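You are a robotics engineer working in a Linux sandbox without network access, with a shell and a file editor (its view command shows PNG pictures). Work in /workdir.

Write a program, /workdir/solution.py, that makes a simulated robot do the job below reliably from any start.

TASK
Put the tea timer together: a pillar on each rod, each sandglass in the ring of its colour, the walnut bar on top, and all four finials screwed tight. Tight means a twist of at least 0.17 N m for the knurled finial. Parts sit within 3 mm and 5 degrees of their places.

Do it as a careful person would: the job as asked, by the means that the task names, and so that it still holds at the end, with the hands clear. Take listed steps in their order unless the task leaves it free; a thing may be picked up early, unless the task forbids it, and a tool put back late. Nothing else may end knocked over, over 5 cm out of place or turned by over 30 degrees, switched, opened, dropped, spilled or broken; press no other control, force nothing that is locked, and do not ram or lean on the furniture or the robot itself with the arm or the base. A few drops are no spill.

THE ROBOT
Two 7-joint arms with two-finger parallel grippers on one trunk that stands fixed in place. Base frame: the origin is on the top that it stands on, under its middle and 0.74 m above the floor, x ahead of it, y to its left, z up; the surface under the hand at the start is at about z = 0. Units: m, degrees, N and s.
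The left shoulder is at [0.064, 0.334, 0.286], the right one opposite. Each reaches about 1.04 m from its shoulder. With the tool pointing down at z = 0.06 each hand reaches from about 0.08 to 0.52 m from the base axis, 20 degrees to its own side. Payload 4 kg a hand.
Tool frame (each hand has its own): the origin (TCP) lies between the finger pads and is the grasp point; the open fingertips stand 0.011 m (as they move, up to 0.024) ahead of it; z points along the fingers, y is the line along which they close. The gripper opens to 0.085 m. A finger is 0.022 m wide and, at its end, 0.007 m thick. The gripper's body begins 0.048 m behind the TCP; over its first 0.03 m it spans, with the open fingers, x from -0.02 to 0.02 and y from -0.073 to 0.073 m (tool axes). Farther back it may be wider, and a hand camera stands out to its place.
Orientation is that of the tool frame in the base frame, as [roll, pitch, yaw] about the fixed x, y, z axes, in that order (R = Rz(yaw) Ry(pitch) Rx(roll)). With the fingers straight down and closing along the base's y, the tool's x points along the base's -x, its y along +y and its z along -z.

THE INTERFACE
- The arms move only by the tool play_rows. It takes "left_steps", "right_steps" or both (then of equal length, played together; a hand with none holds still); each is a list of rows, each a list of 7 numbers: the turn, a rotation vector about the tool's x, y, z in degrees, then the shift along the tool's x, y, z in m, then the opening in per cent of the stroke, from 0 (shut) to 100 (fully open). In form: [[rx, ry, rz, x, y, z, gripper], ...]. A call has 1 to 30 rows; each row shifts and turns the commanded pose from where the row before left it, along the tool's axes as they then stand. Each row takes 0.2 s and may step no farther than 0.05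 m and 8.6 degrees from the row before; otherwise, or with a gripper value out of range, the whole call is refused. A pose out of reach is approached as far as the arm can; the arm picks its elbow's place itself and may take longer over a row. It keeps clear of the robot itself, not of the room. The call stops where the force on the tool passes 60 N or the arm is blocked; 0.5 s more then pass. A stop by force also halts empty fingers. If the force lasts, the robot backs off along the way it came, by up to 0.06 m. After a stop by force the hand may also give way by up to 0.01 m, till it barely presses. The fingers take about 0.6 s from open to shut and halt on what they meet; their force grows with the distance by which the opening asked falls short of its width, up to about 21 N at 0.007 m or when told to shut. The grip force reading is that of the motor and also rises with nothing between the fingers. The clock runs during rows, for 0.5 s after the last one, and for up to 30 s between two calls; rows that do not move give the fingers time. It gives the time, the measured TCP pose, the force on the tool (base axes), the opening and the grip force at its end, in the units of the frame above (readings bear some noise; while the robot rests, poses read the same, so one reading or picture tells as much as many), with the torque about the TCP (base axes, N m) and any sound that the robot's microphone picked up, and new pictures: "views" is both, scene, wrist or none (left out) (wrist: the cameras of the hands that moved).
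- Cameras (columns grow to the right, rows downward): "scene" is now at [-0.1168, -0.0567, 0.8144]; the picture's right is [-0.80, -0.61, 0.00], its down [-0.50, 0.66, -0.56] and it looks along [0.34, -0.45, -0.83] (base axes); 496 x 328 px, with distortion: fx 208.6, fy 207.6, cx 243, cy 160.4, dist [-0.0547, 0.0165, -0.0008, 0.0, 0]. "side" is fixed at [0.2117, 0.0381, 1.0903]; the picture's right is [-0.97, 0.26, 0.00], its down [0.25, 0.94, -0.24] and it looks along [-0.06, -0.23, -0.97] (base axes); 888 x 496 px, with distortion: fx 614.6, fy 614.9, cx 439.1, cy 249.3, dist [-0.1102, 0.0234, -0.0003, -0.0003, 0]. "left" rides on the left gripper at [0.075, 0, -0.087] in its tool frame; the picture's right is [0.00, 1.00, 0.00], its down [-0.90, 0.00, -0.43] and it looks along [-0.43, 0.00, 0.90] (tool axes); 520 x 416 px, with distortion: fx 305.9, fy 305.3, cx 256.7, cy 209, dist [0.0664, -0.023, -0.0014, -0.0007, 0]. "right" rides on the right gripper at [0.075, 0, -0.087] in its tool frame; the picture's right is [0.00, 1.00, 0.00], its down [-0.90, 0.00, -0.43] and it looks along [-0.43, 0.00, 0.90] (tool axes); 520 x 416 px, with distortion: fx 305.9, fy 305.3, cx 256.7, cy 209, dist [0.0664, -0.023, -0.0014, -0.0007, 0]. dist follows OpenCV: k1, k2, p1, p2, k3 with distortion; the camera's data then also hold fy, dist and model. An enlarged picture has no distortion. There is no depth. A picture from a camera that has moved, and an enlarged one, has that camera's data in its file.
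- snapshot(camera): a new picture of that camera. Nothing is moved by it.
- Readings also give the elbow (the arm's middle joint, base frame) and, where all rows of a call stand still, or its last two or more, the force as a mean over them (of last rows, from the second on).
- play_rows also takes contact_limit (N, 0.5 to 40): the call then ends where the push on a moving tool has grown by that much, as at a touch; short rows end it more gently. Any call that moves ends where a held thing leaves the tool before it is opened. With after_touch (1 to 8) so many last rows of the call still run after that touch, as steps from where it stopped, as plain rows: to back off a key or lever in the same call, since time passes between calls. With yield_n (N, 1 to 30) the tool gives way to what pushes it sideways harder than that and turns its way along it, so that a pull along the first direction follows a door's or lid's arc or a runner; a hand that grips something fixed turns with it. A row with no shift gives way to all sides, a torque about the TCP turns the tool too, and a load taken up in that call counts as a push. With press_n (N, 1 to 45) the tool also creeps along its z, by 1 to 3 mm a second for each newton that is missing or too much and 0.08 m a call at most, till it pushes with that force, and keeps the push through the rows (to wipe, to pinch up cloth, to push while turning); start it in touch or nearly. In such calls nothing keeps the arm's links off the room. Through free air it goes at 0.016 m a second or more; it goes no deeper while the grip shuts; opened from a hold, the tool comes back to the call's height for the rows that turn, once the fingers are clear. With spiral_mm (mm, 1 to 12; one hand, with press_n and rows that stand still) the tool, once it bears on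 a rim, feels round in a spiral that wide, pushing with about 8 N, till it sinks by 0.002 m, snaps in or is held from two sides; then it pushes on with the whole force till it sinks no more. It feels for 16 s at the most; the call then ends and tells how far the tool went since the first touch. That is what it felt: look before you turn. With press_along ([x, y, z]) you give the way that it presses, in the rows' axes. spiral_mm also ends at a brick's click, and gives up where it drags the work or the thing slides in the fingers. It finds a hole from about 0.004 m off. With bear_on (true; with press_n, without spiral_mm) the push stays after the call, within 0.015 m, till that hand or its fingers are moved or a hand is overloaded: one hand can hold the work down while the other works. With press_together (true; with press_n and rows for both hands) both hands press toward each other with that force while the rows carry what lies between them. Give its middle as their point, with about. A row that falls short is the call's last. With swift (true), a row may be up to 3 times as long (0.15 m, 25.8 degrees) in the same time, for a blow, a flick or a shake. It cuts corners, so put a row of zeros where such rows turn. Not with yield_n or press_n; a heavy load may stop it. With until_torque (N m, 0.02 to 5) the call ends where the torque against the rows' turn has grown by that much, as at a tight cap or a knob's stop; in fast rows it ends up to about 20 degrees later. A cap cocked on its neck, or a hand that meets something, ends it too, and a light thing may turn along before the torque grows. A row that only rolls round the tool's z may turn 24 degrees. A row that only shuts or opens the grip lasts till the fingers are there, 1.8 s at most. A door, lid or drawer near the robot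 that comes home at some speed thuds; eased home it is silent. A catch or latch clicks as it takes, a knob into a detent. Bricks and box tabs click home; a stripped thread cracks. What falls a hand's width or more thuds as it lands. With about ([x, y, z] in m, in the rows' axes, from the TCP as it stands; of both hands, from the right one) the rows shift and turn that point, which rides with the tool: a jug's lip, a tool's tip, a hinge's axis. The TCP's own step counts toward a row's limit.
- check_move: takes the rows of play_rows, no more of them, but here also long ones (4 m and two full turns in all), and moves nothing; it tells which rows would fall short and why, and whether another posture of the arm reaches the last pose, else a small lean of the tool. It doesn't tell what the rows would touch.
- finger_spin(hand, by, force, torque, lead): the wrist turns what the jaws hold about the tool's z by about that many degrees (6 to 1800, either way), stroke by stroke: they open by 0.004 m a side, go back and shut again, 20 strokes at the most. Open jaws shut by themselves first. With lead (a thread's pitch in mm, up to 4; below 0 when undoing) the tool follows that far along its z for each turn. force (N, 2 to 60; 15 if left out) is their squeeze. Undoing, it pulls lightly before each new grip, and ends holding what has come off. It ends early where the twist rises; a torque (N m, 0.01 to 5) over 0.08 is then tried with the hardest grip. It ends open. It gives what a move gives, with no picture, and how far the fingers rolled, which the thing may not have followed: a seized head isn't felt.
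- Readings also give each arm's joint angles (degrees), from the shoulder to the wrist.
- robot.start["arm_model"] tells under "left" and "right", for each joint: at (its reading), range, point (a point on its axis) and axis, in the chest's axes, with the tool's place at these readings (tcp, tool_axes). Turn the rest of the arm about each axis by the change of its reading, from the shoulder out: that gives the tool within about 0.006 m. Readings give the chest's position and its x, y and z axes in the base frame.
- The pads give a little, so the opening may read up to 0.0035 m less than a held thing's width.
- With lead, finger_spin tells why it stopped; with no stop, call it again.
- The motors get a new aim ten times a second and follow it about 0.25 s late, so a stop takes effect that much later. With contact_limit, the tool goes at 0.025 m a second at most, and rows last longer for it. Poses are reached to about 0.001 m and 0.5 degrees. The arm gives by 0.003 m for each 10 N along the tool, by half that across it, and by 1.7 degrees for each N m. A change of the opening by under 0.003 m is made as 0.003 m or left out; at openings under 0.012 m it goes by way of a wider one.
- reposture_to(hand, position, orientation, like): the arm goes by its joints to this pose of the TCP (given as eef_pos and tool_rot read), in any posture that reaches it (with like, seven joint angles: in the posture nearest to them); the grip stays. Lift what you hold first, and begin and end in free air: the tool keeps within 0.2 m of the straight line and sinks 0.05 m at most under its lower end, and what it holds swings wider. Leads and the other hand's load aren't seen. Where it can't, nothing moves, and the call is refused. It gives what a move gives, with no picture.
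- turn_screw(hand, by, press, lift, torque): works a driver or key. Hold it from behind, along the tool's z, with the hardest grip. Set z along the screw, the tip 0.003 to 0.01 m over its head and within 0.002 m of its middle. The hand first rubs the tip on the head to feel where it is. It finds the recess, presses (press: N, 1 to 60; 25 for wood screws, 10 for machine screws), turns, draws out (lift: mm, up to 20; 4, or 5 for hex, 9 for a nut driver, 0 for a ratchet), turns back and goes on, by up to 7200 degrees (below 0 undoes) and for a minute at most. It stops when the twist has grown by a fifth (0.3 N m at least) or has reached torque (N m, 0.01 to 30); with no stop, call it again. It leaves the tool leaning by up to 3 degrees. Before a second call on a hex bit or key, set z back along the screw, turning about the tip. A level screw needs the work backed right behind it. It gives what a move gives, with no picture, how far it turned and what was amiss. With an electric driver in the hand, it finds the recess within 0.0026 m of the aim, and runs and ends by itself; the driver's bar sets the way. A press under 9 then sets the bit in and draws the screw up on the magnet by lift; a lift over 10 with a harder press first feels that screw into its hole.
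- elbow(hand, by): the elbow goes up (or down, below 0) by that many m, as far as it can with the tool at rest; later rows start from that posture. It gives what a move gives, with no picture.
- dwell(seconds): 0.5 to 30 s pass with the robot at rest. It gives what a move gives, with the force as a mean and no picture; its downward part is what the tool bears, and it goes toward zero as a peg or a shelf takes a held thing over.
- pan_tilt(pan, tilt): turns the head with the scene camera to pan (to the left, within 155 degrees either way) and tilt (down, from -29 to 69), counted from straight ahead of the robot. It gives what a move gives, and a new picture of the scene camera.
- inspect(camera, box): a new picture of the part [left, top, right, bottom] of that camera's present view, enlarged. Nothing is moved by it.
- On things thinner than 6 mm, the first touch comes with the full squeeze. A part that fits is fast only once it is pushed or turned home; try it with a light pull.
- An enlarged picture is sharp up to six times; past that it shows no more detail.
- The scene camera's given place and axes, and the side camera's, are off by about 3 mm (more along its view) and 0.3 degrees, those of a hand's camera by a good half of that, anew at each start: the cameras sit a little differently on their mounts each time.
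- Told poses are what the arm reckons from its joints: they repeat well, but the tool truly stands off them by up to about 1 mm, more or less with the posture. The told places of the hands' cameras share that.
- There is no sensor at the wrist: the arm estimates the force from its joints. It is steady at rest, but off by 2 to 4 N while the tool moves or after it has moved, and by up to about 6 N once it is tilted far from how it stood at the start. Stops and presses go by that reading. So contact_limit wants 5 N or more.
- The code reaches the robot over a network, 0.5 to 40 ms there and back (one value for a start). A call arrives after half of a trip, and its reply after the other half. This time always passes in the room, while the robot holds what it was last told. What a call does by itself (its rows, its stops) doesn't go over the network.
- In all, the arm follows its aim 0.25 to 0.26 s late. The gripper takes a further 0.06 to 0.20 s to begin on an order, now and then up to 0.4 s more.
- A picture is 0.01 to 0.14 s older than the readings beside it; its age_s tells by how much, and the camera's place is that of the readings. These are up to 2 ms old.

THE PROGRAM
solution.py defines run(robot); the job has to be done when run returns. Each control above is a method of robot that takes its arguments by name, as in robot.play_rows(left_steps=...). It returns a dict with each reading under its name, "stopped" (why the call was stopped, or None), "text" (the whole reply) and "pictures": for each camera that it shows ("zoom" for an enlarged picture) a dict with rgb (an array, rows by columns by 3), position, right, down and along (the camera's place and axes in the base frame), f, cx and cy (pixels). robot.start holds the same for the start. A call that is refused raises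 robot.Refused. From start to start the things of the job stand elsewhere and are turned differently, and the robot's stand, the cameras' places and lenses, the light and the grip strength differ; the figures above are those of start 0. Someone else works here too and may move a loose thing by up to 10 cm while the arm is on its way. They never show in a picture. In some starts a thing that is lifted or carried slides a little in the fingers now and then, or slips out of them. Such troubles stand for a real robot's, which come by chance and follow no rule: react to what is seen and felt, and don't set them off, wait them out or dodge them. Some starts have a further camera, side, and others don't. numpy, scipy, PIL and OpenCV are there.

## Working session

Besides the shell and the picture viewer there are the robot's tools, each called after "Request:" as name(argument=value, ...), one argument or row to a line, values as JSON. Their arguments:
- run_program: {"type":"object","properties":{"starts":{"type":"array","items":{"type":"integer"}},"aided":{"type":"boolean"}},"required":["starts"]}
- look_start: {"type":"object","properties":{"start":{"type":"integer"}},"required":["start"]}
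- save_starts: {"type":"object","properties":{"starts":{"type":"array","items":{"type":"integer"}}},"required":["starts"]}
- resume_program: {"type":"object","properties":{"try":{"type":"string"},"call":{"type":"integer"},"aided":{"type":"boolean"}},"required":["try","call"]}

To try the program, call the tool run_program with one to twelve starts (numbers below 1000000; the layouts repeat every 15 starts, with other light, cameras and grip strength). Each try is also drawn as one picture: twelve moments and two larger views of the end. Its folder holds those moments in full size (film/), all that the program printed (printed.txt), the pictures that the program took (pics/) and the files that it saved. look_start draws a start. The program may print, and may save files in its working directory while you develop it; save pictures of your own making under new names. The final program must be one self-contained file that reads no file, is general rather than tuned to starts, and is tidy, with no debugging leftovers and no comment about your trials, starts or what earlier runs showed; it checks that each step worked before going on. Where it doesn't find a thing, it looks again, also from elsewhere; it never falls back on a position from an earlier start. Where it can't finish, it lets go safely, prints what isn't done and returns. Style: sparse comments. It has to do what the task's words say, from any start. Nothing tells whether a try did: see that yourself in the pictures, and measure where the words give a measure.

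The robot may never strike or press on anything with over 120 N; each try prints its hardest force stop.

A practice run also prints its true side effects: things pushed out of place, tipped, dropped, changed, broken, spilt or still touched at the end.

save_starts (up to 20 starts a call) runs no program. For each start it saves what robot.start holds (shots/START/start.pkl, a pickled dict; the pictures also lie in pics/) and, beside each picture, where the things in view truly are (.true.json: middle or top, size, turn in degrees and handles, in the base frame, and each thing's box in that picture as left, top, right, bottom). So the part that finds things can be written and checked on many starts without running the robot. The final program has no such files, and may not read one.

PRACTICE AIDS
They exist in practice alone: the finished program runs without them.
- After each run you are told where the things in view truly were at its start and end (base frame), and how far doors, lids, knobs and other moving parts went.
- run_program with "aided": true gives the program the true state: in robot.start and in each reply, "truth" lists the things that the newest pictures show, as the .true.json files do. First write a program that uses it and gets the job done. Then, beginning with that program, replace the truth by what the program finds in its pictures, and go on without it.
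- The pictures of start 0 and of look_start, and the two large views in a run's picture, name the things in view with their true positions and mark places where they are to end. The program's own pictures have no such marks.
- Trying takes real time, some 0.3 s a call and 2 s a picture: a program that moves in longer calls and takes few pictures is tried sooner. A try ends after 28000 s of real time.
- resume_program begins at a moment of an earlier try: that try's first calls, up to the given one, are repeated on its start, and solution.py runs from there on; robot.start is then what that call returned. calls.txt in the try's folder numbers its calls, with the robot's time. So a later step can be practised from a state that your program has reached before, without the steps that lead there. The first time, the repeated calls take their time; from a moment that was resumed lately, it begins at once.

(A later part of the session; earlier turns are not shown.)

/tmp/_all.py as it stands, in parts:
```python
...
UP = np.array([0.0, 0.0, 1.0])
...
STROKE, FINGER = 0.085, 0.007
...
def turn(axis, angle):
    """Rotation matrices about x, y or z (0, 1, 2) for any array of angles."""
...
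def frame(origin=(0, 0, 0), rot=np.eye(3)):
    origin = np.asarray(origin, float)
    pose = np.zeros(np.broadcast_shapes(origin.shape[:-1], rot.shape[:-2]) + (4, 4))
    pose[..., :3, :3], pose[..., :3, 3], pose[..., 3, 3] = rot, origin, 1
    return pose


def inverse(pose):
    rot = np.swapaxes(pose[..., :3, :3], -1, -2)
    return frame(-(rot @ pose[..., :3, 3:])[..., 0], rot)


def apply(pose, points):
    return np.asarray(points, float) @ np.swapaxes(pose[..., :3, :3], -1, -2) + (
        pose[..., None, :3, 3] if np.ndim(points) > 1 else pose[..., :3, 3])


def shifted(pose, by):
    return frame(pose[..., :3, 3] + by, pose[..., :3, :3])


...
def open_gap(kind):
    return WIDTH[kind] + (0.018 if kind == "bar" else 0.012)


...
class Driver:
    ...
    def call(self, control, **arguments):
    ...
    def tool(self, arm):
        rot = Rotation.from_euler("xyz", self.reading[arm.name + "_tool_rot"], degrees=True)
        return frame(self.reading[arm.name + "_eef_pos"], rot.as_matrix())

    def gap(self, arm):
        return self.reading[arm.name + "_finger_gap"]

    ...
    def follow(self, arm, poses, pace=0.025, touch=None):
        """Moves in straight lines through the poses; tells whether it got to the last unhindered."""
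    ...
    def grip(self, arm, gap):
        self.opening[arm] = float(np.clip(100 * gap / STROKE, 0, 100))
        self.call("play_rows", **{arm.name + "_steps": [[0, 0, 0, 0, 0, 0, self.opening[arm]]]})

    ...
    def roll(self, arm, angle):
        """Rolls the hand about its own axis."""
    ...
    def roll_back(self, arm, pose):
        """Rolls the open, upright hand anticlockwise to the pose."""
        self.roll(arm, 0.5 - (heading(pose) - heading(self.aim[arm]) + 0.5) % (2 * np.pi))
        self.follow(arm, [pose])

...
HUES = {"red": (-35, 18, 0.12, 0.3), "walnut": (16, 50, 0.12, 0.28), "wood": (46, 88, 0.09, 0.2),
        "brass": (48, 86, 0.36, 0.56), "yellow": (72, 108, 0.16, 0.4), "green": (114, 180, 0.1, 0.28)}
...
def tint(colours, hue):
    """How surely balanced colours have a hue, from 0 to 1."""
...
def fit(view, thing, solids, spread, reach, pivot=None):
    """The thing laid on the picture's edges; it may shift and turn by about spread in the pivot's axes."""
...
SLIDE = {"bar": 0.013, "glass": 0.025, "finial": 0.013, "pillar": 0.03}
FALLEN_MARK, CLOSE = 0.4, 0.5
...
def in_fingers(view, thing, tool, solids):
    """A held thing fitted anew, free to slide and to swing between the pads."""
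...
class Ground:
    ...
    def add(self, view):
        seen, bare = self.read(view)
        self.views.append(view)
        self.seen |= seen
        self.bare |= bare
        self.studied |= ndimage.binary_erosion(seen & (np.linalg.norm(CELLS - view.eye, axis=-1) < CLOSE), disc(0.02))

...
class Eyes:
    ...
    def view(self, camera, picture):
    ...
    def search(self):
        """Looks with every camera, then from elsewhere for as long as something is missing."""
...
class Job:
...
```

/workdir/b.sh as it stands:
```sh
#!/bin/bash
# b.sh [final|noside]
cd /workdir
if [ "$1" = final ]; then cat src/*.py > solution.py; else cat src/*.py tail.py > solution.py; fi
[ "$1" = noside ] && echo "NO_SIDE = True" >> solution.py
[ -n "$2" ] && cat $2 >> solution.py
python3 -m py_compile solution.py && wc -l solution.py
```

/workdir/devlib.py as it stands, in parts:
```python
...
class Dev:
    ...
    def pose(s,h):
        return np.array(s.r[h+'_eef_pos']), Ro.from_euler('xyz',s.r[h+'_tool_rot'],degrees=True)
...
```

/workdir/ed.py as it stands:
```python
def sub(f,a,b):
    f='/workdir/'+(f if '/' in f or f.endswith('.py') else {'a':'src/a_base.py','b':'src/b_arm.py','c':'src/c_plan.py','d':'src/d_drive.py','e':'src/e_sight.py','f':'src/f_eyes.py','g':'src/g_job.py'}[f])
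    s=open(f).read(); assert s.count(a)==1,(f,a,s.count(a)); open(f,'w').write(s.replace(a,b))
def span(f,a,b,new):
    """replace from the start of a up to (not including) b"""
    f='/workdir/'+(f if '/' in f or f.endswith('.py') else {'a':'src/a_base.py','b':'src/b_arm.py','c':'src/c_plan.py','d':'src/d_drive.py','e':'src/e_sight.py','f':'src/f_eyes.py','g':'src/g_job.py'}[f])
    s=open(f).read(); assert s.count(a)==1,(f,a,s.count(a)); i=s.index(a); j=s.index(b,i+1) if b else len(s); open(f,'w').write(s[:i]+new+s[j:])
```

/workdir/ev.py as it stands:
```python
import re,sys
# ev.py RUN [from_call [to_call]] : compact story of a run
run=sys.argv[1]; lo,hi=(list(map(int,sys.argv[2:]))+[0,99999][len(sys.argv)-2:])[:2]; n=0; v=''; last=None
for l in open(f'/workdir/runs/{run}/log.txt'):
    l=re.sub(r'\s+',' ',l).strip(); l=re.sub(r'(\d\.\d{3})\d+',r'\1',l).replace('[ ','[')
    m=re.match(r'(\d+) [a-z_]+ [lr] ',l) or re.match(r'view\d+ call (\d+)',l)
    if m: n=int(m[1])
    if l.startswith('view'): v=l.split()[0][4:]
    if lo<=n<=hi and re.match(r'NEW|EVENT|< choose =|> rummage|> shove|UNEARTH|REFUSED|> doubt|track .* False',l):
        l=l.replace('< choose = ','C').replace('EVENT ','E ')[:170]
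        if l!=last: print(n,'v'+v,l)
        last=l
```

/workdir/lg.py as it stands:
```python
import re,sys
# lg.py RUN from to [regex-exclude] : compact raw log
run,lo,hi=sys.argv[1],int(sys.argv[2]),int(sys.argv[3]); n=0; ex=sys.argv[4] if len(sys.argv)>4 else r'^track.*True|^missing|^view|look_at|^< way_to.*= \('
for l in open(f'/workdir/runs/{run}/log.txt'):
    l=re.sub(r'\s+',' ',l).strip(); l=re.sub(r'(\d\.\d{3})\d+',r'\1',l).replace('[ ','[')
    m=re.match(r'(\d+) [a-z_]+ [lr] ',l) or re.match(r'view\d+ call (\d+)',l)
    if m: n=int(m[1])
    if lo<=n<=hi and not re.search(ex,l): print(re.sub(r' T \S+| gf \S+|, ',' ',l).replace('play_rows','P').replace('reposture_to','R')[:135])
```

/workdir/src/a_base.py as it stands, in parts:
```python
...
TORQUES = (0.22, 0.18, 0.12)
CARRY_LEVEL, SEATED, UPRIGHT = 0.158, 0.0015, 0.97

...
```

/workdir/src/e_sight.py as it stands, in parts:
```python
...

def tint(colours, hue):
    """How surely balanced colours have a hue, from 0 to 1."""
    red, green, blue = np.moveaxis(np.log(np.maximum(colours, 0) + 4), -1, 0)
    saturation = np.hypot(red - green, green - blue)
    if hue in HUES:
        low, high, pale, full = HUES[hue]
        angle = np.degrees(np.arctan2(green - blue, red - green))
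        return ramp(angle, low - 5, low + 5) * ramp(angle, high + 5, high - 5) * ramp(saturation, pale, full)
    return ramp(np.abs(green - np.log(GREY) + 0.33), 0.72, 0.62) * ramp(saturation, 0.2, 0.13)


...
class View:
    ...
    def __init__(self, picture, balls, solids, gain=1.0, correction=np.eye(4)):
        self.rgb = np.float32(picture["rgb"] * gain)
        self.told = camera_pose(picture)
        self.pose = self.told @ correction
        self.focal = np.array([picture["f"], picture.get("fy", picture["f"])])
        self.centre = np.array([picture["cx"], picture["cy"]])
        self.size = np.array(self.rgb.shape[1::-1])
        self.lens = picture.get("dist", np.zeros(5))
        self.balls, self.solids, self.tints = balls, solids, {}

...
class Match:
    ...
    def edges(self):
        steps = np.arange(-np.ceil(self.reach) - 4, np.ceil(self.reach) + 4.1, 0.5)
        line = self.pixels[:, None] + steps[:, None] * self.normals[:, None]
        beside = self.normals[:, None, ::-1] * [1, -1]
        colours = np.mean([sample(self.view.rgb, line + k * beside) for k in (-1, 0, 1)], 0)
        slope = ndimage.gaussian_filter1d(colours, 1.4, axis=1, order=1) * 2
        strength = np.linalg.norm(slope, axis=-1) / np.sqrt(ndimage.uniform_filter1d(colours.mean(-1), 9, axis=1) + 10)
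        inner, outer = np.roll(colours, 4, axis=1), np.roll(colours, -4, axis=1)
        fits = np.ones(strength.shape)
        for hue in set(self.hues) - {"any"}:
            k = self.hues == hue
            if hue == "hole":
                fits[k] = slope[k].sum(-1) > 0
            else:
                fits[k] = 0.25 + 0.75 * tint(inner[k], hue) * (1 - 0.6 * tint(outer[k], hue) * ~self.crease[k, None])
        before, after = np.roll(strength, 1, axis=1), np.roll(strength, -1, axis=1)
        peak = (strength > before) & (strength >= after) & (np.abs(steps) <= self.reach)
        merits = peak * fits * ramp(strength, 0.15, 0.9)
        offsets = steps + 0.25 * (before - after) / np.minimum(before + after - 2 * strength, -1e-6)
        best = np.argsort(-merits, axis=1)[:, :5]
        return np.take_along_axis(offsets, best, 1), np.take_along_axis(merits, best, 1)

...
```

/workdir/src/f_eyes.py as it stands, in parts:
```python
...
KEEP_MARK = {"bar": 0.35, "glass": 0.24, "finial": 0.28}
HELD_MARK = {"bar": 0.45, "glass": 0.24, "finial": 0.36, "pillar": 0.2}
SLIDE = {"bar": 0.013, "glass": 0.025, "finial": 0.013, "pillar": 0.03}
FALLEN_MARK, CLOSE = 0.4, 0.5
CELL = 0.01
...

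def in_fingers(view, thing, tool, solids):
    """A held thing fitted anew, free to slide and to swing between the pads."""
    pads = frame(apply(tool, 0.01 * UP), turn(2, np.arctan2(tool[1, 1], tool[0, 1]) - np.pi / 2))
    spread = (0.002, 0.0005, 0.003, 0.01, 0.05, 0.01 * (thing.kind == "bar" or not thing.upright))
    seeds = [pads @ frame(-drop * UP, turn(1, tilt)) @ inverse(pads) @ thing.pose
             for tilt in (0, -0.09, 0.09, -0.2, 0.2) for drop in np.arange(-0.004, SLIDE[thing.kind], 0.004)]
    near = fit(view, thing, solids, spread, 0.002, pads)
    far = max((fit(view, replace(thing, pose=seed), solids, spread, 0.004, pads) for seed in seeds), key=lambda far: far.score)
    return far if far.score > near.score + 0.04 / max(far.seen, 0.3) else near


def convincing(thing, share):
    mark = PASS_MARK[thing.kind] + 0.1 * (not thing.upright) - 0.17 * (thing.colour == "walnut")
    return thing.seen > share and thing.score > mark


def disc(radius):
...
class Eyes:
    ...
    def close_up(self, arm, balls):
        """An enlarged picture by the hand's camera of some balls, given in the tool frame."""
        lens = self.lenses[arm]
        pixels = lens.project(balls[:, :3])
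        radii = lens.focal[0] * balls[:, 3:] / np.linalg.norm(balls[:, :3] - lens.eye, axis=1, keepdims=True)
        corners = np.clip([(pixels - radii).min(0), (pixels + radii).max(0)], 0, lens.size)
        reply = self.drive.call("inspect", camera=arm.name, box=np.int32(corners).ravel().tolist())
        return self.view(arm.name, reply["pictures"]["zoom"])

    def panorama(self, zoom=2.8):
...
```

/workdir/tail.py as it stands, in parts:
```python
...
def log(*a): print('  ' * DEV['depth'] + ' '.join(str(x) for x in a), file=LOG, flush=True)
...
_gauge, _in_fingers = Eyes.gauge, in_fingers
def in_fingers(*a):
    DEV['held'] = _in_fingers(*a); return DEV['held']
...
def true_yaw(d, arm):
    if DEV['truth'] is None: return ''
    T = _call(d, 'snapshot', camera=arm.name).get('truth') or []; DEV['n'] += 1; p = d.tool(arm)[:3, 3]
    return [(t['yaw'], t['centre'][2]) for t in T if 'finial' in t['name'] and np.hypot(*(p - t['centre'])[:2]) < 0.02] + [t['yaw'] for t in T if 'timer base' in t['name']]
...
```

```bash
cd /workdir && python3 - <<'E'
from ed import *
sub('e','def tint(colours, hue):\n    """How surely balanced colours have a hue, from 0 to 1."""','def tint(colours, hue, slack=0):\n    """How surely balanced colours have a hue, give or take the slack, from 0 to 1."""')
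sub('e','low, high, pale, full = HUES[hue]','low, high, pale, full = np.add(HUES[hue], (-slack, slack, 0, 0))')
sub('e','tint(inner[k], hue) * (1 - 0.6','tint(inner[k], hue, self.view.slack) * (1 - 0.6')
sub('e','self.balls, self.solids, self.tints = balls, solids, {}','self.balls, self.solids, self.tints, self.slack = balls, solids, {}, 0')
E
cat > /tmp/patch.py <<'E'
_V=V
def V(x):
    v=_V(x); v.slack=float(sys.argv[4]); return v
E
export OMP_NUM_THREADS=1 OPENBLAS_NUM_THREADS=1; python3 t44.py glass 1 028 20 > /tmp/a.txt & python3 t44.py finial 1 028 0 | tail -8;  wait; cat /tmp/a.txt;  python3 t44.py finial 1 028 20 | tail -8 > /tmp/a.txt & python3 t44.py pillar 1 028 0 | tail -8; wait; cat /tmp/a.txt;  python3 t44.py pillar 1 028 20 | tail -8 > /tmp/a.txt &  python3 t44.py bar 1 028 0 | tail -8;python3 t44.py bar 1 028 20 | tail -8; wait; cat /tmp/a.txt
```

```text
028_start62 91 insert  11 [ 0.52  0.28  1.59 -0.69  0.55  0.74] [ 1.45  0.33  2.42 -1.12  0.56  0.74]
028_start65 104 take  7 [ 2.52  0.64  0.32 -0.42  0.68  0.83] [ 2.45  0.68  0.23 -0.5   0.68  0.83]
028_start65 108 insert  3 [2.34 0.37 0.88 0.34 0.76 0.83] [2.34 0.37 0.89 0.41 0.77 0.83]
028_start65 117 insert  4 [ 2.42 -0.43  0.72 -0.3   0.76  0.83] [ 2.4  -0.43  0.66 -0.4   0.76  0.83]
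028_start65 124 put  11 [ 2.38  0.    0.88 -0.02  0.74  0.83] [ 2.41 -0.01  0.94  0.07  0.75  0.83]
finial 95 bad [4 5] med [-0.5  -0.02  0.41 -0.17  0.73  0.77] sd [1.09 0.31 0.56 0.32 0.06 0.04] min [0.54 0.72]
028_start62 55 insert green 20 [-0.07 -0.05  0.21 -0.11  0.74  0.4 ] [ 4.26 -0.84  0.87 -2.72  0.72  0.43]
028_start65 59 put red 5 [ 3.12  0.19  1.21 -0.29  0.84  0.88] [ 3.11  0.19  1.2  -0.3   0.84  0.88]
028_start65 61 insert red 2 [ 2.49 -0.24  1.15 -0.34  0.7   0.57] [ 2.5  -0.25  1.15 -0.35  0.7   0.57]
028_start65 62 insert red 3 [-0.54  0.16  0.42  1.65  0.65  0.45] [ 7.3  -0.61  1.68 -2.74  0.69  0.46]
028_start66 58 take yellow 1 [-1.4   0.81 -2.62  0.26  0.79  0.94] [-1.38  0.81 -2.48  0.28  0.78  0.94]
028_start69 79 insert red 3 [-0.59  0.13  0.08 -0.21  0.78  0.38] [-3.45 -0.04 -0.23  1.47  0.78  0.38]
028_start70 56 insert green 15 [-1.06  0.53 -0.26  1.52  0.65  0.4 ] [ 5.32 -0.24  0.18 -2.51  0.67  0.4 ]
028_start70 73 insert yellow 18 [ 2.09 -0.42 -0.39 -1.23  0.67  0.76] [-16.08   0.26  23.65  12.62   0.68   0.64]
028_start70 77 insert yellow 6 [-6.45  0.02  0.27  5.23  0.72  0.82] [-6.32  0.02  0.26  5.15  0.72  0.82]
028_start70 79 insert yellow 3 [ 3.35  0.85  0.25 -0.46  0.8   0.92] [ 3.35  0.84  0.25 -0.45  0.81  0.92]
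028_start70 80 insert yellow 0 [ 2.59  1.12  0.76 -0.49  0.79  0.84] [ 2.59  1.41  0.74 -0.5   0.79  0.84]
028_start73 53 insert green 3 [-0.63  0.27 -0.39 -0.05  0.73  0.39] [-3.12  0.01 -0.    1.84  0.65  0.46]
028_start73 62 insert yellow 21 [ 0.72  0.03  0.14 -0.77  0.75  0.36] [ 3.05 -0.46  0.43 -2.18  0.77  0.37]
glass 74 bad [ 6 13] med [-0.21  0.    0.13 -0.14  0.8   0.78] sd [1.22 0.43 0.59 0.76 0.08 0.21] min [0.57 0.17]
028_start65 16 insert  2 [ 2.59 -0.16  1.32 -0.04  0.53  0.83] [ 2.54 -0.16  1.21 -0.08  0.53  0.83]
028_start65 17 insert  3 [ 2.39  0.31  0.66 -0.08  0.46  0.69] [ 2.41  0.31  0.7  -0.07  0.46  0.69]
028_start65 35 insert  3 [ 0.19 -0.58 -0.05  0.07  0.43  0.65] [-6.57  0.07  1.73  5.26  0.49  0.54]
028_start65 39 take  2 [ 2.3  -0.19  1.23  0.06  0.62  0.8 ] [ 2.22 -0.17  1.07 -0.04  0.62  0.82]
028_start65 44 insert  1 [ 2.51  0.32  0.62 -0.06  0.53  0.69] [ 2.53  0.33  0.65 -0.03  0.53  0.69]
028_start70 28 insert  8 [ 1.5   0.39 -0.64 -0.14  0.52  0.57] [-7.13 -0.26 -1.79  4.59  0.45  0.33]
028_start70 47 insert  22 [ 0.64  0.12 -0.    0.26  0.45  0.6 ] [-5.74  0.94 -1.34  3.52  0.45  0.52]
pillar 96 bad [4 6] med [-0.19 -0.03  0.   -0.04  0.56  0.73] sd [0.84 0.31 0.47 0.21 0.08 0.08] min [0.43 0.55]
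028_start65 104 take  7 [ 2.48  0.67  0.27 -0.48  0.71  0.83] [ 2.43  0.69  0.19 -0.55  0.72  0.83]
028_start65 108 insert  3 [2.34 0.37 0.88 0.34 0.79 0.83] [2.34 0.38 0.9  0.41 0.79 0.83]
028_start65 117 insert  4 [ 2.43 -0.44  0.72 -0.29  0.79  0.83] [ 2.41 -0.43  0.69 -0.35  0.79  0.83]
028_start65 124 put  11 [ 2.37  0.01  0.87 -0.03  0.77  0.83] [ 2.33  0.03  0.79 -0.14  0.77  0.83]
finial 95 bad [4 4] med [-0.51 -0.01  0.42 -0.19  0.76  0.77] sd [1.06 0.31 0.51 0.3  0.04 0.04] min [0.65 0.72]
028_start65 81 insert  8 [2.46 0.25 0.41 0.02 0.79 0.53] [2.44 0.24 0.39 0.01 0.79 0.53]
028_start66 99 insert  4 [-0.26 -0.1   0.15  0.06  0.67  0.43] [-4.16 -0.07 -0.06 -0.16  0.59  0.38]
bar 24 bad [1 2] med [-0.31 -0.05  0.08  0.02  0.74  0.53] sd [0.92 0.25 0.47 0.19 0.04 0.06] min [0.65 0.38]
028_start65 81 insert  8 [2.47 0.25 0.41 0.02 0.83 0.53] [2.48 0.25 0.43 0.04 0.83 0.53]
028_start66 99 insert  4 [-0.26 -0.1   0.15  0.06  0.8   0.43] [-4.14 -0.07 -0.07 -0.16  0.76  0.38]
bar 24 bad [1 2] med [-0.29 -0.05  0.08  0.02  0.82  0.53] sd [0.92 0.25 0.47 0.19 0.04 0.06] min [0.73 0.38]
028_start62 37 insert  9 [-0.72  0.27  0.07 -0.09  0.58  0.6 ] [-6.19  0.76 -1.03  2.43  0.6   0.46]
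028_start65 16 insert  2 [ 2.57 -0.15  1.29 -0.05  0.55  0.83] [ 2.56 -0.15  1.32 -0.02  0.55  0.83]
028_start65 17 insert  3 [ 2.39  0.31  0.66 -0.08  0.47  0.69] [ 2.41  0.3   0.69 -0.07  0.47  0.69]
028_start65 35 insert  3 [ 0.19 -0.58 -0.03  0.09  0.44  0.66] [-6.91  0.09  1.11  5.1   0.49  0.6 ]
028_start65 44 insert  1 [ 2.44  0.35  0.5  -0.11  0.56  0.69] [ 2.48  0.35  0.57 -0.07  0.56  0.69]
028_start70 28 insert  8 [ 1.5   0.39 -0.65 -0.14  0.52  0.57] [-7.25 -0.25 -2.17  4.51  0.46  0.33]
028_start70 47 insert  22 [ 0.64  0.12 -0.    0.26  0.45  0.6 ] [-5.33  0.93 -1.47  3.19  0.45  0.48]
pillar 96 bad [3 7] med [-0.19 -0.03  0.   -0.04  0.57  0.73] sd [0.83 0.31 0.47 0.21 0.07 0.08] min [0.43 0.55]
```

```bash
cd /workdir && python3 - <<'E'
from ed import *
span('f','def in_fingers','def convincing','''def in_fingers(view, thing, tool, solids):
    """A held thing fitted anew, free to slide and to swing between the pads; a great change must be plain to see."""
    pads = frame(apply(tool, 0.01 * UP), turn(2, np.arctan2(tool[1, 1], tool[0, 1]) - np.pi / 2))
    spread = (0.002, 0.0005, 0.003, 0.01, 0.05, 0.01 * (thing.kind == "bar" or not thing.upright))
    seeds = [pads @ frame(-drop * UP, turn(1, tilt)) @ inverse(pads) @ thing.pose
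             for tilt in (0, -0.09, 0.09, -0.2, 0.2) for drop in np.arange(-0.004, SLIDE[thing.kind], 0.004)]
    near = fit(view, thing, solids, spread, 0.002, pads)

    def merit(found):
        swing = np.linalg.norm(found.pose[:3, 2] - thing.pose[:3, 2])
        return found.score - (0.04 * (found is not near) + 0.5 * swing) / max(found.seen, 0.3)

    return max(near, *(fit(view, replace(thing, pose=seed), solids, spread, 0.004, pads) for seed in seeds), key=merit)


''')
sub('f','''        return self.view(arm.name, reply["pictures"]["zoom"])
''','''        view = self.view(arm.name, reply["pictures"]["zoom"])
        view.slack = HELD_SLACK
        return view
''')
sub('f','FALLEN_MARK, CLOSE = 0.4, 0.5','FALLEN_MARK, HELD_SLACK, CLOSE = 0.4, 20, 0.5')
sub('f','HELD_MARK = {"bar": 0.45, "glass": 0.24, "finial": 0.36, "pillar": 0.2}','HELD_MARK = {"bar": 0.5, "glass": 0.4, "finial": 0.45, "pillar": 0.28}')
E
sed -i 's/^def V(x): return View(\(.*\))$/def V(x):\n    v=View(\1); v.slack=20*("dist" not in x["pic"] and x["camera"]!="scene"); return v/' dv.py; sed -n 3,6p dv.py
export OMP_NUM_THREADS=1 OPENBLAS_NUM_THREADS=1; python3 t44.py glass 1 028 > /tmp/a.txt & python3 t44.py pillar 1 028 | grep -v start65;  wait; cat /tmp/a.txt; python3 t41.py glass 1 > /tmp/a.txt & python3 t41.py pillar 2; wait; cat /tmp/a.txt
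```

```text
def load(d): return pickle.load(open((d if d.startswith('/') else f'/workdir/runs/{d}')+'/shots.pkl','rb'))
def V(x):
    v=View(dict(x['pic'],rgb=cv2.imdecode(x['png'],1)[...,::-1]),x['balls'],x['solids'],x['gain'],x['correction']); v.slack=20*("dist" not in x["pic"] and x["camera"]!="scene"); return v
def TH(x): return [Thing(k,p,c) for k,p,c in x['things']]
pillar 96 bad [3 3] med [-0.19 -0.03  0.   -0.04  0.57  0.73] sd [0.83 0.31 0.47 0.21 0.07 0.08] min [0.43 0.55]
028_start62 55 insert green 20 [-0.07 -0.05  0.21 -0.11  0.74  0.4 ] [ 4.29 -0.83  1.09 -2.62  0.72  0.44]
028_start65 59 put red 5 [ 3.12  0.19  1.21 -0.29  0.84  0.88] [ 3.11  0.19  1.2  -0.3   0.84  0.88]
028_start65 61 insert red 2 [ 2.49 -0.24  1.15 -0.34  0.7   0.57] [ 2.5  -0.25  1.15 -0.35  0.7   0.57]
028_start65 62 insert red 3 [-0.54  0.16  0.42  1.65  0.65  0.45] [ 7.42 -0.69  1.73 -2.74  0.68  0.49]
028_start66 58 take yellow 1 [-1.4   0.81 -2.62  0.26  0.79  0.94] [-1.38  0.81 -2.48  0.28  0.78  0.94]
028_start69 79 insert red 3 [-0.59  0.13  0.08 -0.21  0.78  0.38] [-3.45 -0.04 -0.23  1.47  0.78  0.38]
028_start70 77 insert yellow 6 [ 3.56  0.78  0.41 -0.98  0.7   0.91] [ 3.7   0.83  0.6  -1.05  0.71  0.89]
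028_start70 79 insert yellow 3 [ 3.34  0.84  0.23 -0.45  0.8   0.92] [ 3.35  0.84  0.25 -0.45  0.81  0.92]
028_start70 80 insert yellow 0 [ 2.59  1.12  0.76 -0.49  0.79  0.84] [ 2.59  1.41  0.74 -0.5   0.79  0.84]
028_start73 53 insert green 3 [-0.63  0.27 -0.39 -0.05  0.73  0.39] [-3.12  0.01 -0.    1.84  0.65  0.46]
glass 74 bad [ 6 10] med [-0.19  0.    0.13 -0.15  0.8   0.78] sd [1.05 0.44 0.59 0.45 0.08 0.21] min [0.57 0.17]
miss start63 18 zinsert 2 5 [-3.77 -0.39 -1.25  1.73  0.24  0.53  0.73] 0.59
miss start63 26 ztake 0 6 [-9.44  0.17 -2.98  4.25 -0.11  0.6   0.8 ] 0.62
miss start63 61 zinsert 13 -1 [-0.6   0.09 -1.3  -1.08 -0.04  0.69  0.87] 0.7
miss start64 31 zinsert 24 7 [-0.63 -0.   -1.75 -0.73  0.02  0.46  0.83] 0.45
miss start68 38 ztake 5 3 [-7.78  1.04 -2.52  3.41 -0.69  0.56  0.77] 0.57
miss start69 67 zseat 16 9 [ 0.33  0.07 -1.05  0.1  -0.07  0.46  0.72] 0.46
pillar 49 bad 6 s/fit 0.83
zinsert [ 0.08 -0.11  0.15 -0.    0.02  0.57  0.75] sd [0.38 0.1  0.66 0.29 0.07 0.07 0.05] min [0.45 0.72]
zput [-0.34 -0.08 -0.29 -0.1  -0.    0.59  0.82] sd [0.39 0.11 0.52 0.12 0.06 0.02 0.02] min [0.54 0.78]
zseat [-0.79 -0.49  0.04  0.04  0.04  0.53  0.66] sd [0.19 0.38 0.58 0.05 0.08 0.03 0.04] min [0.46 0.65]
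ztake [-0.03 -0.23 -0.18 -0.13  0.05  0.66  0.76] sd [0.3  0.16 0.4  0.16 0.16 0.06 0.05] min [0.55 0.72]
miss start62 70 zseat 8 4 [-2.31  0.14 -0.34  1.35 -0.05  0.68  0.46] 0.68
miss start62 82 zseat 12 -3 [ 5.59 -1.16  0.93 -3.35  0.74  0.74  0.46] 0.71
miss start62 90 zput 2 5 [-0.41 -0.02 -0.02  1.28  0.05  0.87  0.85] 0.85
miss start63 76 zseat 11 -1 [-2.33  0.3  -0.31  1.39 -0.17  0.75  0.42] 0.75
ref off start63 88 zseat [-2.74  0.05  0.09  1.56 -0.09  0.74  0.36]
miss start63 88 zseat 20 7 [-0.97 -1.05  0.03  0.68  0.69  0.73  0.37] 0.74
ref off start63 96 zput [ 3.76 -0.05  0.89 -2.6   0.01  0.82  0.78]
miss start63 100 zseat 1 9 [-10.47   0.44   0.72   7.19  -0.06   0.61   0.55] 0.73
miss start64 65 zput 14 -6 [ 0.25 -0.01  1.21  0.13  0.05  0.83  0.78] 0.82
miss start64 69 zseat 3 2 [-4.11  0.46  0.03  2.77 -0.33  0.7   0.41] 0.75
miss start64 81 zseat 0 -2 [ 3.73 -0.47  0.59 -2.24  0.28  0.67  0.44] 0.69
miss start68 81 zseat 11 3 [-4.28 -0.27 -0.55  2.36  0.28  0.71  0.25] 0.74
miss start69 91 zseat 8 2 [-3.42  0.77 -0.41  1.95 -0.51  0.74  0.4 ] 0.79
miss start69 101 zinsert 19 -3 [ 0.9   0.01  0.11 -0.55 -0.02  0.81  0.32] 0.81
miss start69 103 zseat 16 3 [-2.64  0.25 -0.31  1.45 -0.16  0.73  0.19] 0.74
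ref off start71 70 zseat [-2.67 -0.38 -0.36  1.23  0.09  0.72  0.39]
miss start71 70 zseat 18 -4 [ 9.29  0.85  1.48 -5.53 -0.49  0.72  0.44] 0.72
miss start71 82 zseat 2 2 [-3.33  0.32 -0.26  2.09 -0.22  0.65  0.42] 0.66
glass 72 bad 15 s/fit 0.73
zinsert [ 0.5  -0.06  0.23 -0.44  0.04  0.78  0.54] sd [0.51 0.21 0.35 0.51 0.13 0.03 0.08] min [0.71 0.32]
zput [ 0.48 -0.12  0.32 -0.59  0.01  0.85  0.82] sd [0.8  0.09 0.44 0.71 0.13 0.04 0.04] min [0.8  0.75]
zseat [ 0.38 -0.    0.35 -0.38 -0.    0.72  0.39] sd [1.2  0.33 0.35 0.7  0.2  0.04 0.08] min [0.62 0.2 ]
ztake [ 0.41 -0.14  0.25 -0.31 -0.04  0.87  0.83] sd [0.29 0.16 0.36 0.55 0.18 0.03 0.04] min [0.8  0.78]
```

```bash
cd /workdir && cat > t45.py <<'E'
import glob,re,sys,numpy as np,collections
D=collections.defaultdict(list)
for r in sys.argv[1:]:
  for f in glob.glob(f'runs/{r}_*/log.txt'):
    for l in open(f):
        m=re.search(r'lowered (\S+) (\w+)',l)
        if m: D[m[2]].append(float(m[1])*1e3)
for k,a in D.items():
    a=np.sort(a); s=a[a<2.2]; print(k,len(a),'seated',s.mean().round(2),s.std().round(2),s[:2].round(1),s[-3:].round(1),'jams',a[a>=2.2].round(1))
E
python3 t45.py 028; python3 ev.py 028_start65 | head -20; python3 lg.py 028_start65 308 322 | cut -c1-220
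```

```text
pillar 25 seated -0.24 0.43 [-0.9 -0.7] [0.5 0.6 0.8] jams []
glass 21 seated -0.66 1.11 [-4.5 -2.2] [0.2 0.4 0.5] jams [5.1 5.9]
bar 6 seated -0.29 0.39 [-0.8 -0.6] [-0.3 -0.   0.4] jams []
finial 24 seated 0.29 0.39 [-0.4 -0.2] [0.8 0.8 1.2] jams []
11 v1 NEW <base [0.252 -0.303 -0. ] tilt 0.0 yaw -44.7 sc 0.85/1.00>
11 v1 NEW <holder [0.201 -0.084 0. ] tilt 0.0 yaw 42.1 sc 0.79/1.00>
11 v1 NEW <walnut bar [0.524 -0.330 0.014 ] tilt 0.0 yaw 118.4 sc 0.84/1.00>
11 v1 NEW <rest [0.524 -0.330 0. ] tilt 0.0 yaw 118.4 sc 0.00/0.00>
11 v1 NEW <green sandglass [0.044 -0.138 0. ] tilt 0.0 yaw 0.0 sc 0.75/1.00>
11 v1 NEW <yellow sandglass [0.085 -0.215 -0. ] tilt 0.0 yaw -0.0 sc 0.70/1.00>
11 v1 NEW <red sandglass [0.094 -0.067 0. ] tilt 0.0 yaw -0.0 sc 0.85/1.00>
11 v1 NEW <pillar [0.222 -0.063 0.012 ] tilt 0.7 yaw 42.1 sc 0.78/0.73>
11 v1 NEW <pillar [0.265 -0.025 0.012 ] tilt 0.7 yaw 42.1 sc 0.77/0.73>
11 v1 NEW <pillar [0.179 -0.104 0.012 ] tilt 0.2 yaw 42.1 sc 0.74/0.73>
11 v1 NEW <pillar [0.137 -0.141 0.012 ] tilt 0.8 yaw 42.1 sc 0.74/0.73>
11 v1 NEW <finial [0.349 -0.462 -0. ] tilt 0.0 yaw -0.0 sc 0.82/1.00>
11 v1 NEW <finial [0.442 -0.449 0. ] tilt 0.0 yaw 0.0 sc 0.74/1.00>
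13 v3 E moved finial [0.442 -0.45 0. ] [-0.05 -0.131 -0. ]
13 v3 NEW <finial [0.321 -0.545 -0. ] tilt 0.0 yaw -0.0 sc 0.74/1.00>
13 v3 NEW <finial [0.438 -0.457 -0. ] tilt 0.0 yaw -0.0 sc 0.64/1.00>
37 v9 C(<pillar [0.264 -0.029 0.012 ] tilt 0.6 yaw 42.1 sc 0.77/0.73>, plan(right,cost 0.9,lean 0), slot(pillar,0.09), None) [3.7s]
69 v18 C(<pillar [0.136 -0.144 0.012 ] tilt 0.8 yaw 42.0 sc 0.74/0.73>, plan(left,cost 1.0,lean 0), slot(pillar,-0.03), None) [2.1s]
97 v27 C(<pillar [0.222 -0.069 0.012 ] tilt 0.5 yaw 41.8 sc 0.78/0.73>, plan(left,cost 1.1,lean 0), slot(pillar,-0.09), None) [1.1s]
121 v36 C(<pillar [0.178 -0.107 0.012 ] tilt 0.1 yaw 41.8 sc 0.74/0.73>, plan(right,cost 1.2,lean 10), slot(pillar,0.03), None)
308 P r 548.9 [0.316 -0.371 0.183] [-179.7 0.0 44.9] F [0.4 0.2 0.3]  gap 0.037 
> confirm((slot(finial,0.09)) view92)
> choose((<finial [0.352 -0.467 0. ] tilt 0.0 yaw 0.0 sc 0.82/1.00> <finial [0.327 -0.543 -0. ] tilt 0.0 yaw -0.0 sc 0.74/1.00> <finial
< choose = (<finial [0.327 -0.543 -0. ] tilt 0.0 yaw -0.0 sc 0.74/1.00> plan(right,cost 1.8,lean 10) slot(finial,0.03) None) [1.9s]
> take(<finial [0.327 -0.543 -0. ] tilt 0.0 yaw -0.0 sc 0.74/1.00> plan(right,cost 1.8,lean 10))
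310 P r 551.7 [0.315 -0.370 0.183] [-179.7 0.0 44.9] F [0.5 0.1 0.4]  gap 0.037 
> approach(right stop([0.329 -0.544 0.027],cost 0.1))
311 R r 553.1 [0.297 -0.393 0.196] [-178.9 1.0 49.9] F [2.5 -0.3 -1.3]  gap 0.037  [-12.7 1.5 2.1 128.1 0.5 51.8 64.4]
312 R r 557.0 [0.328 -0.544 0.185] [-179.9 9.9 -37.7] F [1.5 0.0 -0.5]  gap 0.037  [-37.0 20.3 2.4 106.9 -0.8 62.8 2.0]
315 P r 562.8 [0.328 -0.544 0.062] [-179.9 9.9 -37.6] F [1.9 0.1 0.4]  gap 0.037  {'contact_limit': 12.0}
317 P r 564.8 [0.327 -0.544 0.027] [-179.9 10.0 -37.6] F [0.6 -0.6 0.4]  gap 0.037  {'contact_limit': 8.0}
318 P r 565.5 [0.328 -0.544 0.027] [-179.9 9.9 -37.6] F [0.1 -1.0 0.1]  gap 0.037 
319 P r 566.4 [0.328 -0.544 0.027] [-179.9 9.9 -37.6] F [0.1 -1.1 0.1]  gap 0.0 
< take raised Trouble('the fingers did not close on the finial')
EVENT Trouble the fingers did not close on the finial
> recover(the fingers did not close on the finial)
> let_go()
320 P r 567.5 [0.328 -0.544 0.027] [-179.9 9.9 -37.6] F [0.0 -1.1 0.2]  gap 0.012 
321 P r 574.3 [0.329 -0.544 0.184] [-179.9 9.8 -37.6] F [1.3 1.0 -1.4]  gap 0.012  {'contact_limit': 15.0}
> let_go()
> search()
```

```bash
cd /workdir && sed -i 's/CARRY_LEVEL, SEATED, UPRIGHT = 0.158, 0.0015, 0.97/CARRY_LEVEL, SEATED, UPRIGHT = 0.158, 0.0022, 0.97/' src/a_base.py; for f in runs/02[36]_*/printed.txt; do echo $f $(grep -h "^calls" $f) $(grep -h -o "gap 0.02[0-9]* gf [0-9.]*" ${f%printed.txt}log.txt | tail -1); done
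```

```text
runs/023_start30/printed.txt calls 690 cpu 53 0.22 0.22 0.22 .0.22 gap 0.025 gf 41.8
runs/023_start31/printed.txt calls 703 cpu 95 0.22 0.22 0.22 0.22 gap 0.0248 gf 38.2
runs/023_start32/printed.txt calls 714 cpu 61 0.22 0.22 0.22 .0.22 gap 0.0249 gf 37.5
runs/023_start33/printed.txt calls 844 cpu 100 0.22 .0.22 ......0.12 .0.22 gap 0.0249 gf 31.8
runs/023_start34/printed.txt calls 252 cpu 116 gap 0.0284 gf 0.1
runs/023_start35/printed.txt calls 713 cpu 80 0.22 0.22 0.22 .0.22 gap 0.0248 gf 41.5
runs/023_start36/printed.txt calls 820 cpu 64 0.22 ...0.18 .....0.18 ...0.18 gap 0.0249 gf 20.6
runs/023_start37/printed.txt calls 717 cpu 59 0.22 0.22 0.22 .0.22 gap 0.0248 gf 39.6
runs/023_start38/printed.txt calls 778 cpu 132 0.22 0.22 0.22 0.22 gap 0.0247 gf 37.7
runs/023_start39/printed.txt calls 908 cpu 84 ......0.12 ....0.18 ...0.18 ......0.12 gap 0.0247 gf 22.8
runs/023_start40/printed.txt calls 691 cpu 58 0.22 0.22 0.22 .0.22 gap 0.0249 gf 39.2
runs/023_start41/printed.txt calls 826 cpu 157 0.22 0.22 ...0.18 0.22 gap 0.0248 gf 36.6
runs/026_start60/printed.txt calls 787 cpu 46 ...0.18 0.22 ...0.18 ...0.18 gap 0.0248 gf 25.8
runs/026_start61/printed.txt calls 807 cpu 89 0.22 ....0.18 ......0.12 0.22 gap 0.0248 gf 20.4
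runs/026_start62/printed.txt calls 978 cpu 255 ......0.12 ......0.12 ......0.12 gap 0.0248 gf 19.9
runs/026_start63/printed.txt calls 724 cpu 52 0.22 0.22 0.22 .0.22 gap 0.0248 gf 27.5
runs/026_start68/printed.txt calls 717 cpu 61 0.22 0.22 0.22 0.22 gap 0.0248 gf 39.7
runs/026_start69/printed.txt calls 1109 cpu 249 .0.22 .0.22 ..0.22 0.22 gap 0.0248 gf 27.1
```

```bash
cd /workdir && for r in 026_start62 023_start39 026_start61 026_start68 023_start36; do echo $r; grep -E "TWIST|PRESSED|> screw" runs/$r/log.txt | sed -E 's/ +/ /g; s/, 0\.13[0-9]*\)//g; s/, -?[0-9.]+\]//g; s/\[\(//g; s/\.0\b//g; s/TWIST (left|right)/T/; s/PRESSED/P/; s/False/n/; s/True/Y/' | tr '\n' '|' | sed 's/> screw/\n/g' | cut -c1-400; echo; done
```

```text
026_start62

(slot(finial,0.09))| T 0.22 n 160 54 -83| T 0.22 n 160 -83 -85| T 0.22 n 160 -85 -85| P -108| P -115| T 0.18 n 160 -115 -115| T 0.18 n 160 -115 -115| T 0.18 n 160 -115 -115| P -119| P -121| T 0.12 Y 2 -121 -121| P -122|
(slot(finial,-0.03))| T 0.22 n 160 42 -31| T 0.22 n 160 -31 -32| T 0.22 n 160 -32 -32| P -56| P -62| T 0.18 n 160 -62 -62| T 0.18 n 160 -62 -62| T 0.18 n 160 -62 -62| P -67| P -70| T 0.12 Y 2 -70 -70| P -73|
(slot(finial,0.03))| T 0.22 n 90 -17 -109| T 0.22 n 160 -109 -109| T 0.22 n 160 -109 -110| P -133| P -136| T 0.18 n 160 -136 -136| T 0.18 n 160 -136 -136| T 0.18 n 160 -136 -136| P -138| P -139| T 0.12 Y 2 -139 -139| P -140|

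023_start39

(slot(finial,-0.03))| T 0.22 n 93 167 78| T 0.22 n 160 78 77| T 0.22 n 160 77 77| P 50| P 44| T 0.18 n 160 44 44| T 0.18 n 160 44 44| T 0.18 n 160 44 44| P 39| P 36| T 0.12 Y 1 36 36| P 33|
(slot(finial,0.09))| T 0.22 n 130 161 30| T 0.22 n 130 30 -56| T 0.22 n 130 -56 -55| T 0.22 n 130 -55 -56| P -77| P -82| T 0.18 Y 38 -82 -82| P -86|
(slot(finial,-0.09))| T 0.22 n 160 125 30| T 0.22 n 160 30 30| T 0.22 n 160 30 29| P 6| P 2| T 0.18 Y 42 2 2| P -2|
(slot(finial,0.03))| T 0.22 n 160 -102 162| T 0.22 n 160 162 162| T 0.22 n 160 162 162| P 138| P 136| T 0.18 n 160 136 136| T 0.18 n 160 136 136| T 0.18 n 160 136 136| P 133| P 131| T 0.12 Y 2 131 131| P 130|

026_start61

(slot(finial,0.03))| T 0.22 Y 65 -77 -155| P 179|
(slot(finial,0.09))| T 0.22 n 160 -14 -106| T 0.22 n 160 -106 -107| T 0.22 n 160 -107 -107| P -123| P -129| T 0.18 n 160 -129 -129| T 0.18 Y 21 -129 -129| P -133|
(slot(finial,-0.03))| T 0.22 n 160 10 -81| T 0.22 n 160 -81 -82| T 0.22 n 160 -82 -82| P -101| P -106| T 0.18 n 160 -106 -106| T 0.18 n 160 -106 -106| T 0.18 n 160 -106 -106| P -110| P -114| T 0.12 Y 1 -114 -113| P -116|
(slot(finial,-0.09))| T 0.22 Y 90 -168 103| P 81|

026_start68

(slot(finial,-0.03))| T 0.22 Y 72 -20 -94|
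(slot(finial,0.03))| T 0.22 Y 72 -8 -90|
(slot(finial,-0.09))| T 0.22 Y 97 -55 -157|
(slot(finial,0.09))| T 0.22 Y 72 16 -66|

023_start36

(slot(finial,0.09))| T 0.22 Y 102 -34 -113| P -139|
(slot(finial,0.03))| T 0.22 n 160 40 -38| T 0.22 n 160 -38 -39| T 0.22 n 160 -39 -39| P -62| P -67| T 0.18 Y 2 -67 -67| P -71|
(slot(finial,-0.03))| T 0.22 n 160 59 -25| T 0.22 n 160 -25 -25| T 0.22 n 160 -25 -26| P -46| P -50| T 0.18 n 160 -50 -50| T 0.18 n 160 -50 -50| T 0.18 Y 2 -50 -50| P -53|
(slot(finial,-0.09))| T 0.22 n 140 -180 40| T 0.22 n 140 40 -25| T 0.22 n 140 -25 -25| P -46| P -51| T 0.18 Y 43 -51 -51| P -53|
```

```bash
cd /workdir && cat > x5.py <<'E'

# ---- DEV: tighten with a weak squeeze on a strong-grip start, then measure with the full grip
def weak(d, arm, pose, angle, dip=0.0):
    d.roll_back(arm, pose)
    if dip: d.follow(arm, [shifted(pose, -dip * UP)])
    d.grip(arm, 0.0222); gf = d.reading[arm.name + '_gripper_force']; F = d.reading[arm.name + '_ft_force'][2]
    d.roll(arm, angle); T = d.reading[arm.name + '_torque'][2]; d.grip(arm, open_gap('finial'))
    if dip: d.follow(arm, [shifted(d.aim[arm], dip * UP)])
    log('XP', 'pressed' if dip else 'weak', f'gf{gf} F{F} T{T}', true_yaw(d, arm)[0][0])
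def ladder(d, arm, pose, by, torques):
    for t in torques:
        d.roll_back(arm, pose)
        if by < 0: d.roll(arm, np.radians(-by))
        r = d.call('finger_spin', hand=arm.name, by=by, torque=t); d.aim[arm], d.opening[arm] = d.tool(arm), 100 * d.gap(arm) / STROKE
        d.grip(arm, open_gap('finial'))
        log('XP', 'up' if by > 0 else 'undo', t, 'Y' if 'torque' in (r['stopped'] or '') else 'n', round(r['fingers rolled']), true_yaw(d, arm)[0][0])
def tighten(s, arm, pose, stroke):
    d = s.drive; k = DEV['k'] = DEV.get('k', -1) + 1; log('XP finial', k)
    for _ in range(int(7 / stroke) + 2): weak(d, arm, pose, stroke)
    for _ in range([0, 2, 5, 0][k]): weak(d, arm, pose, stroke, 0.0035)
    ladder(d, arm, pose, 45 if k < 2 else -45, (0.1, 0.13, 0.16, 0.19, 0.22, 0.26, 0.3, 0.34))
Job.tighten = tighten
E
./b.sh dev x5.py
```

```text
2298 solution.py
```

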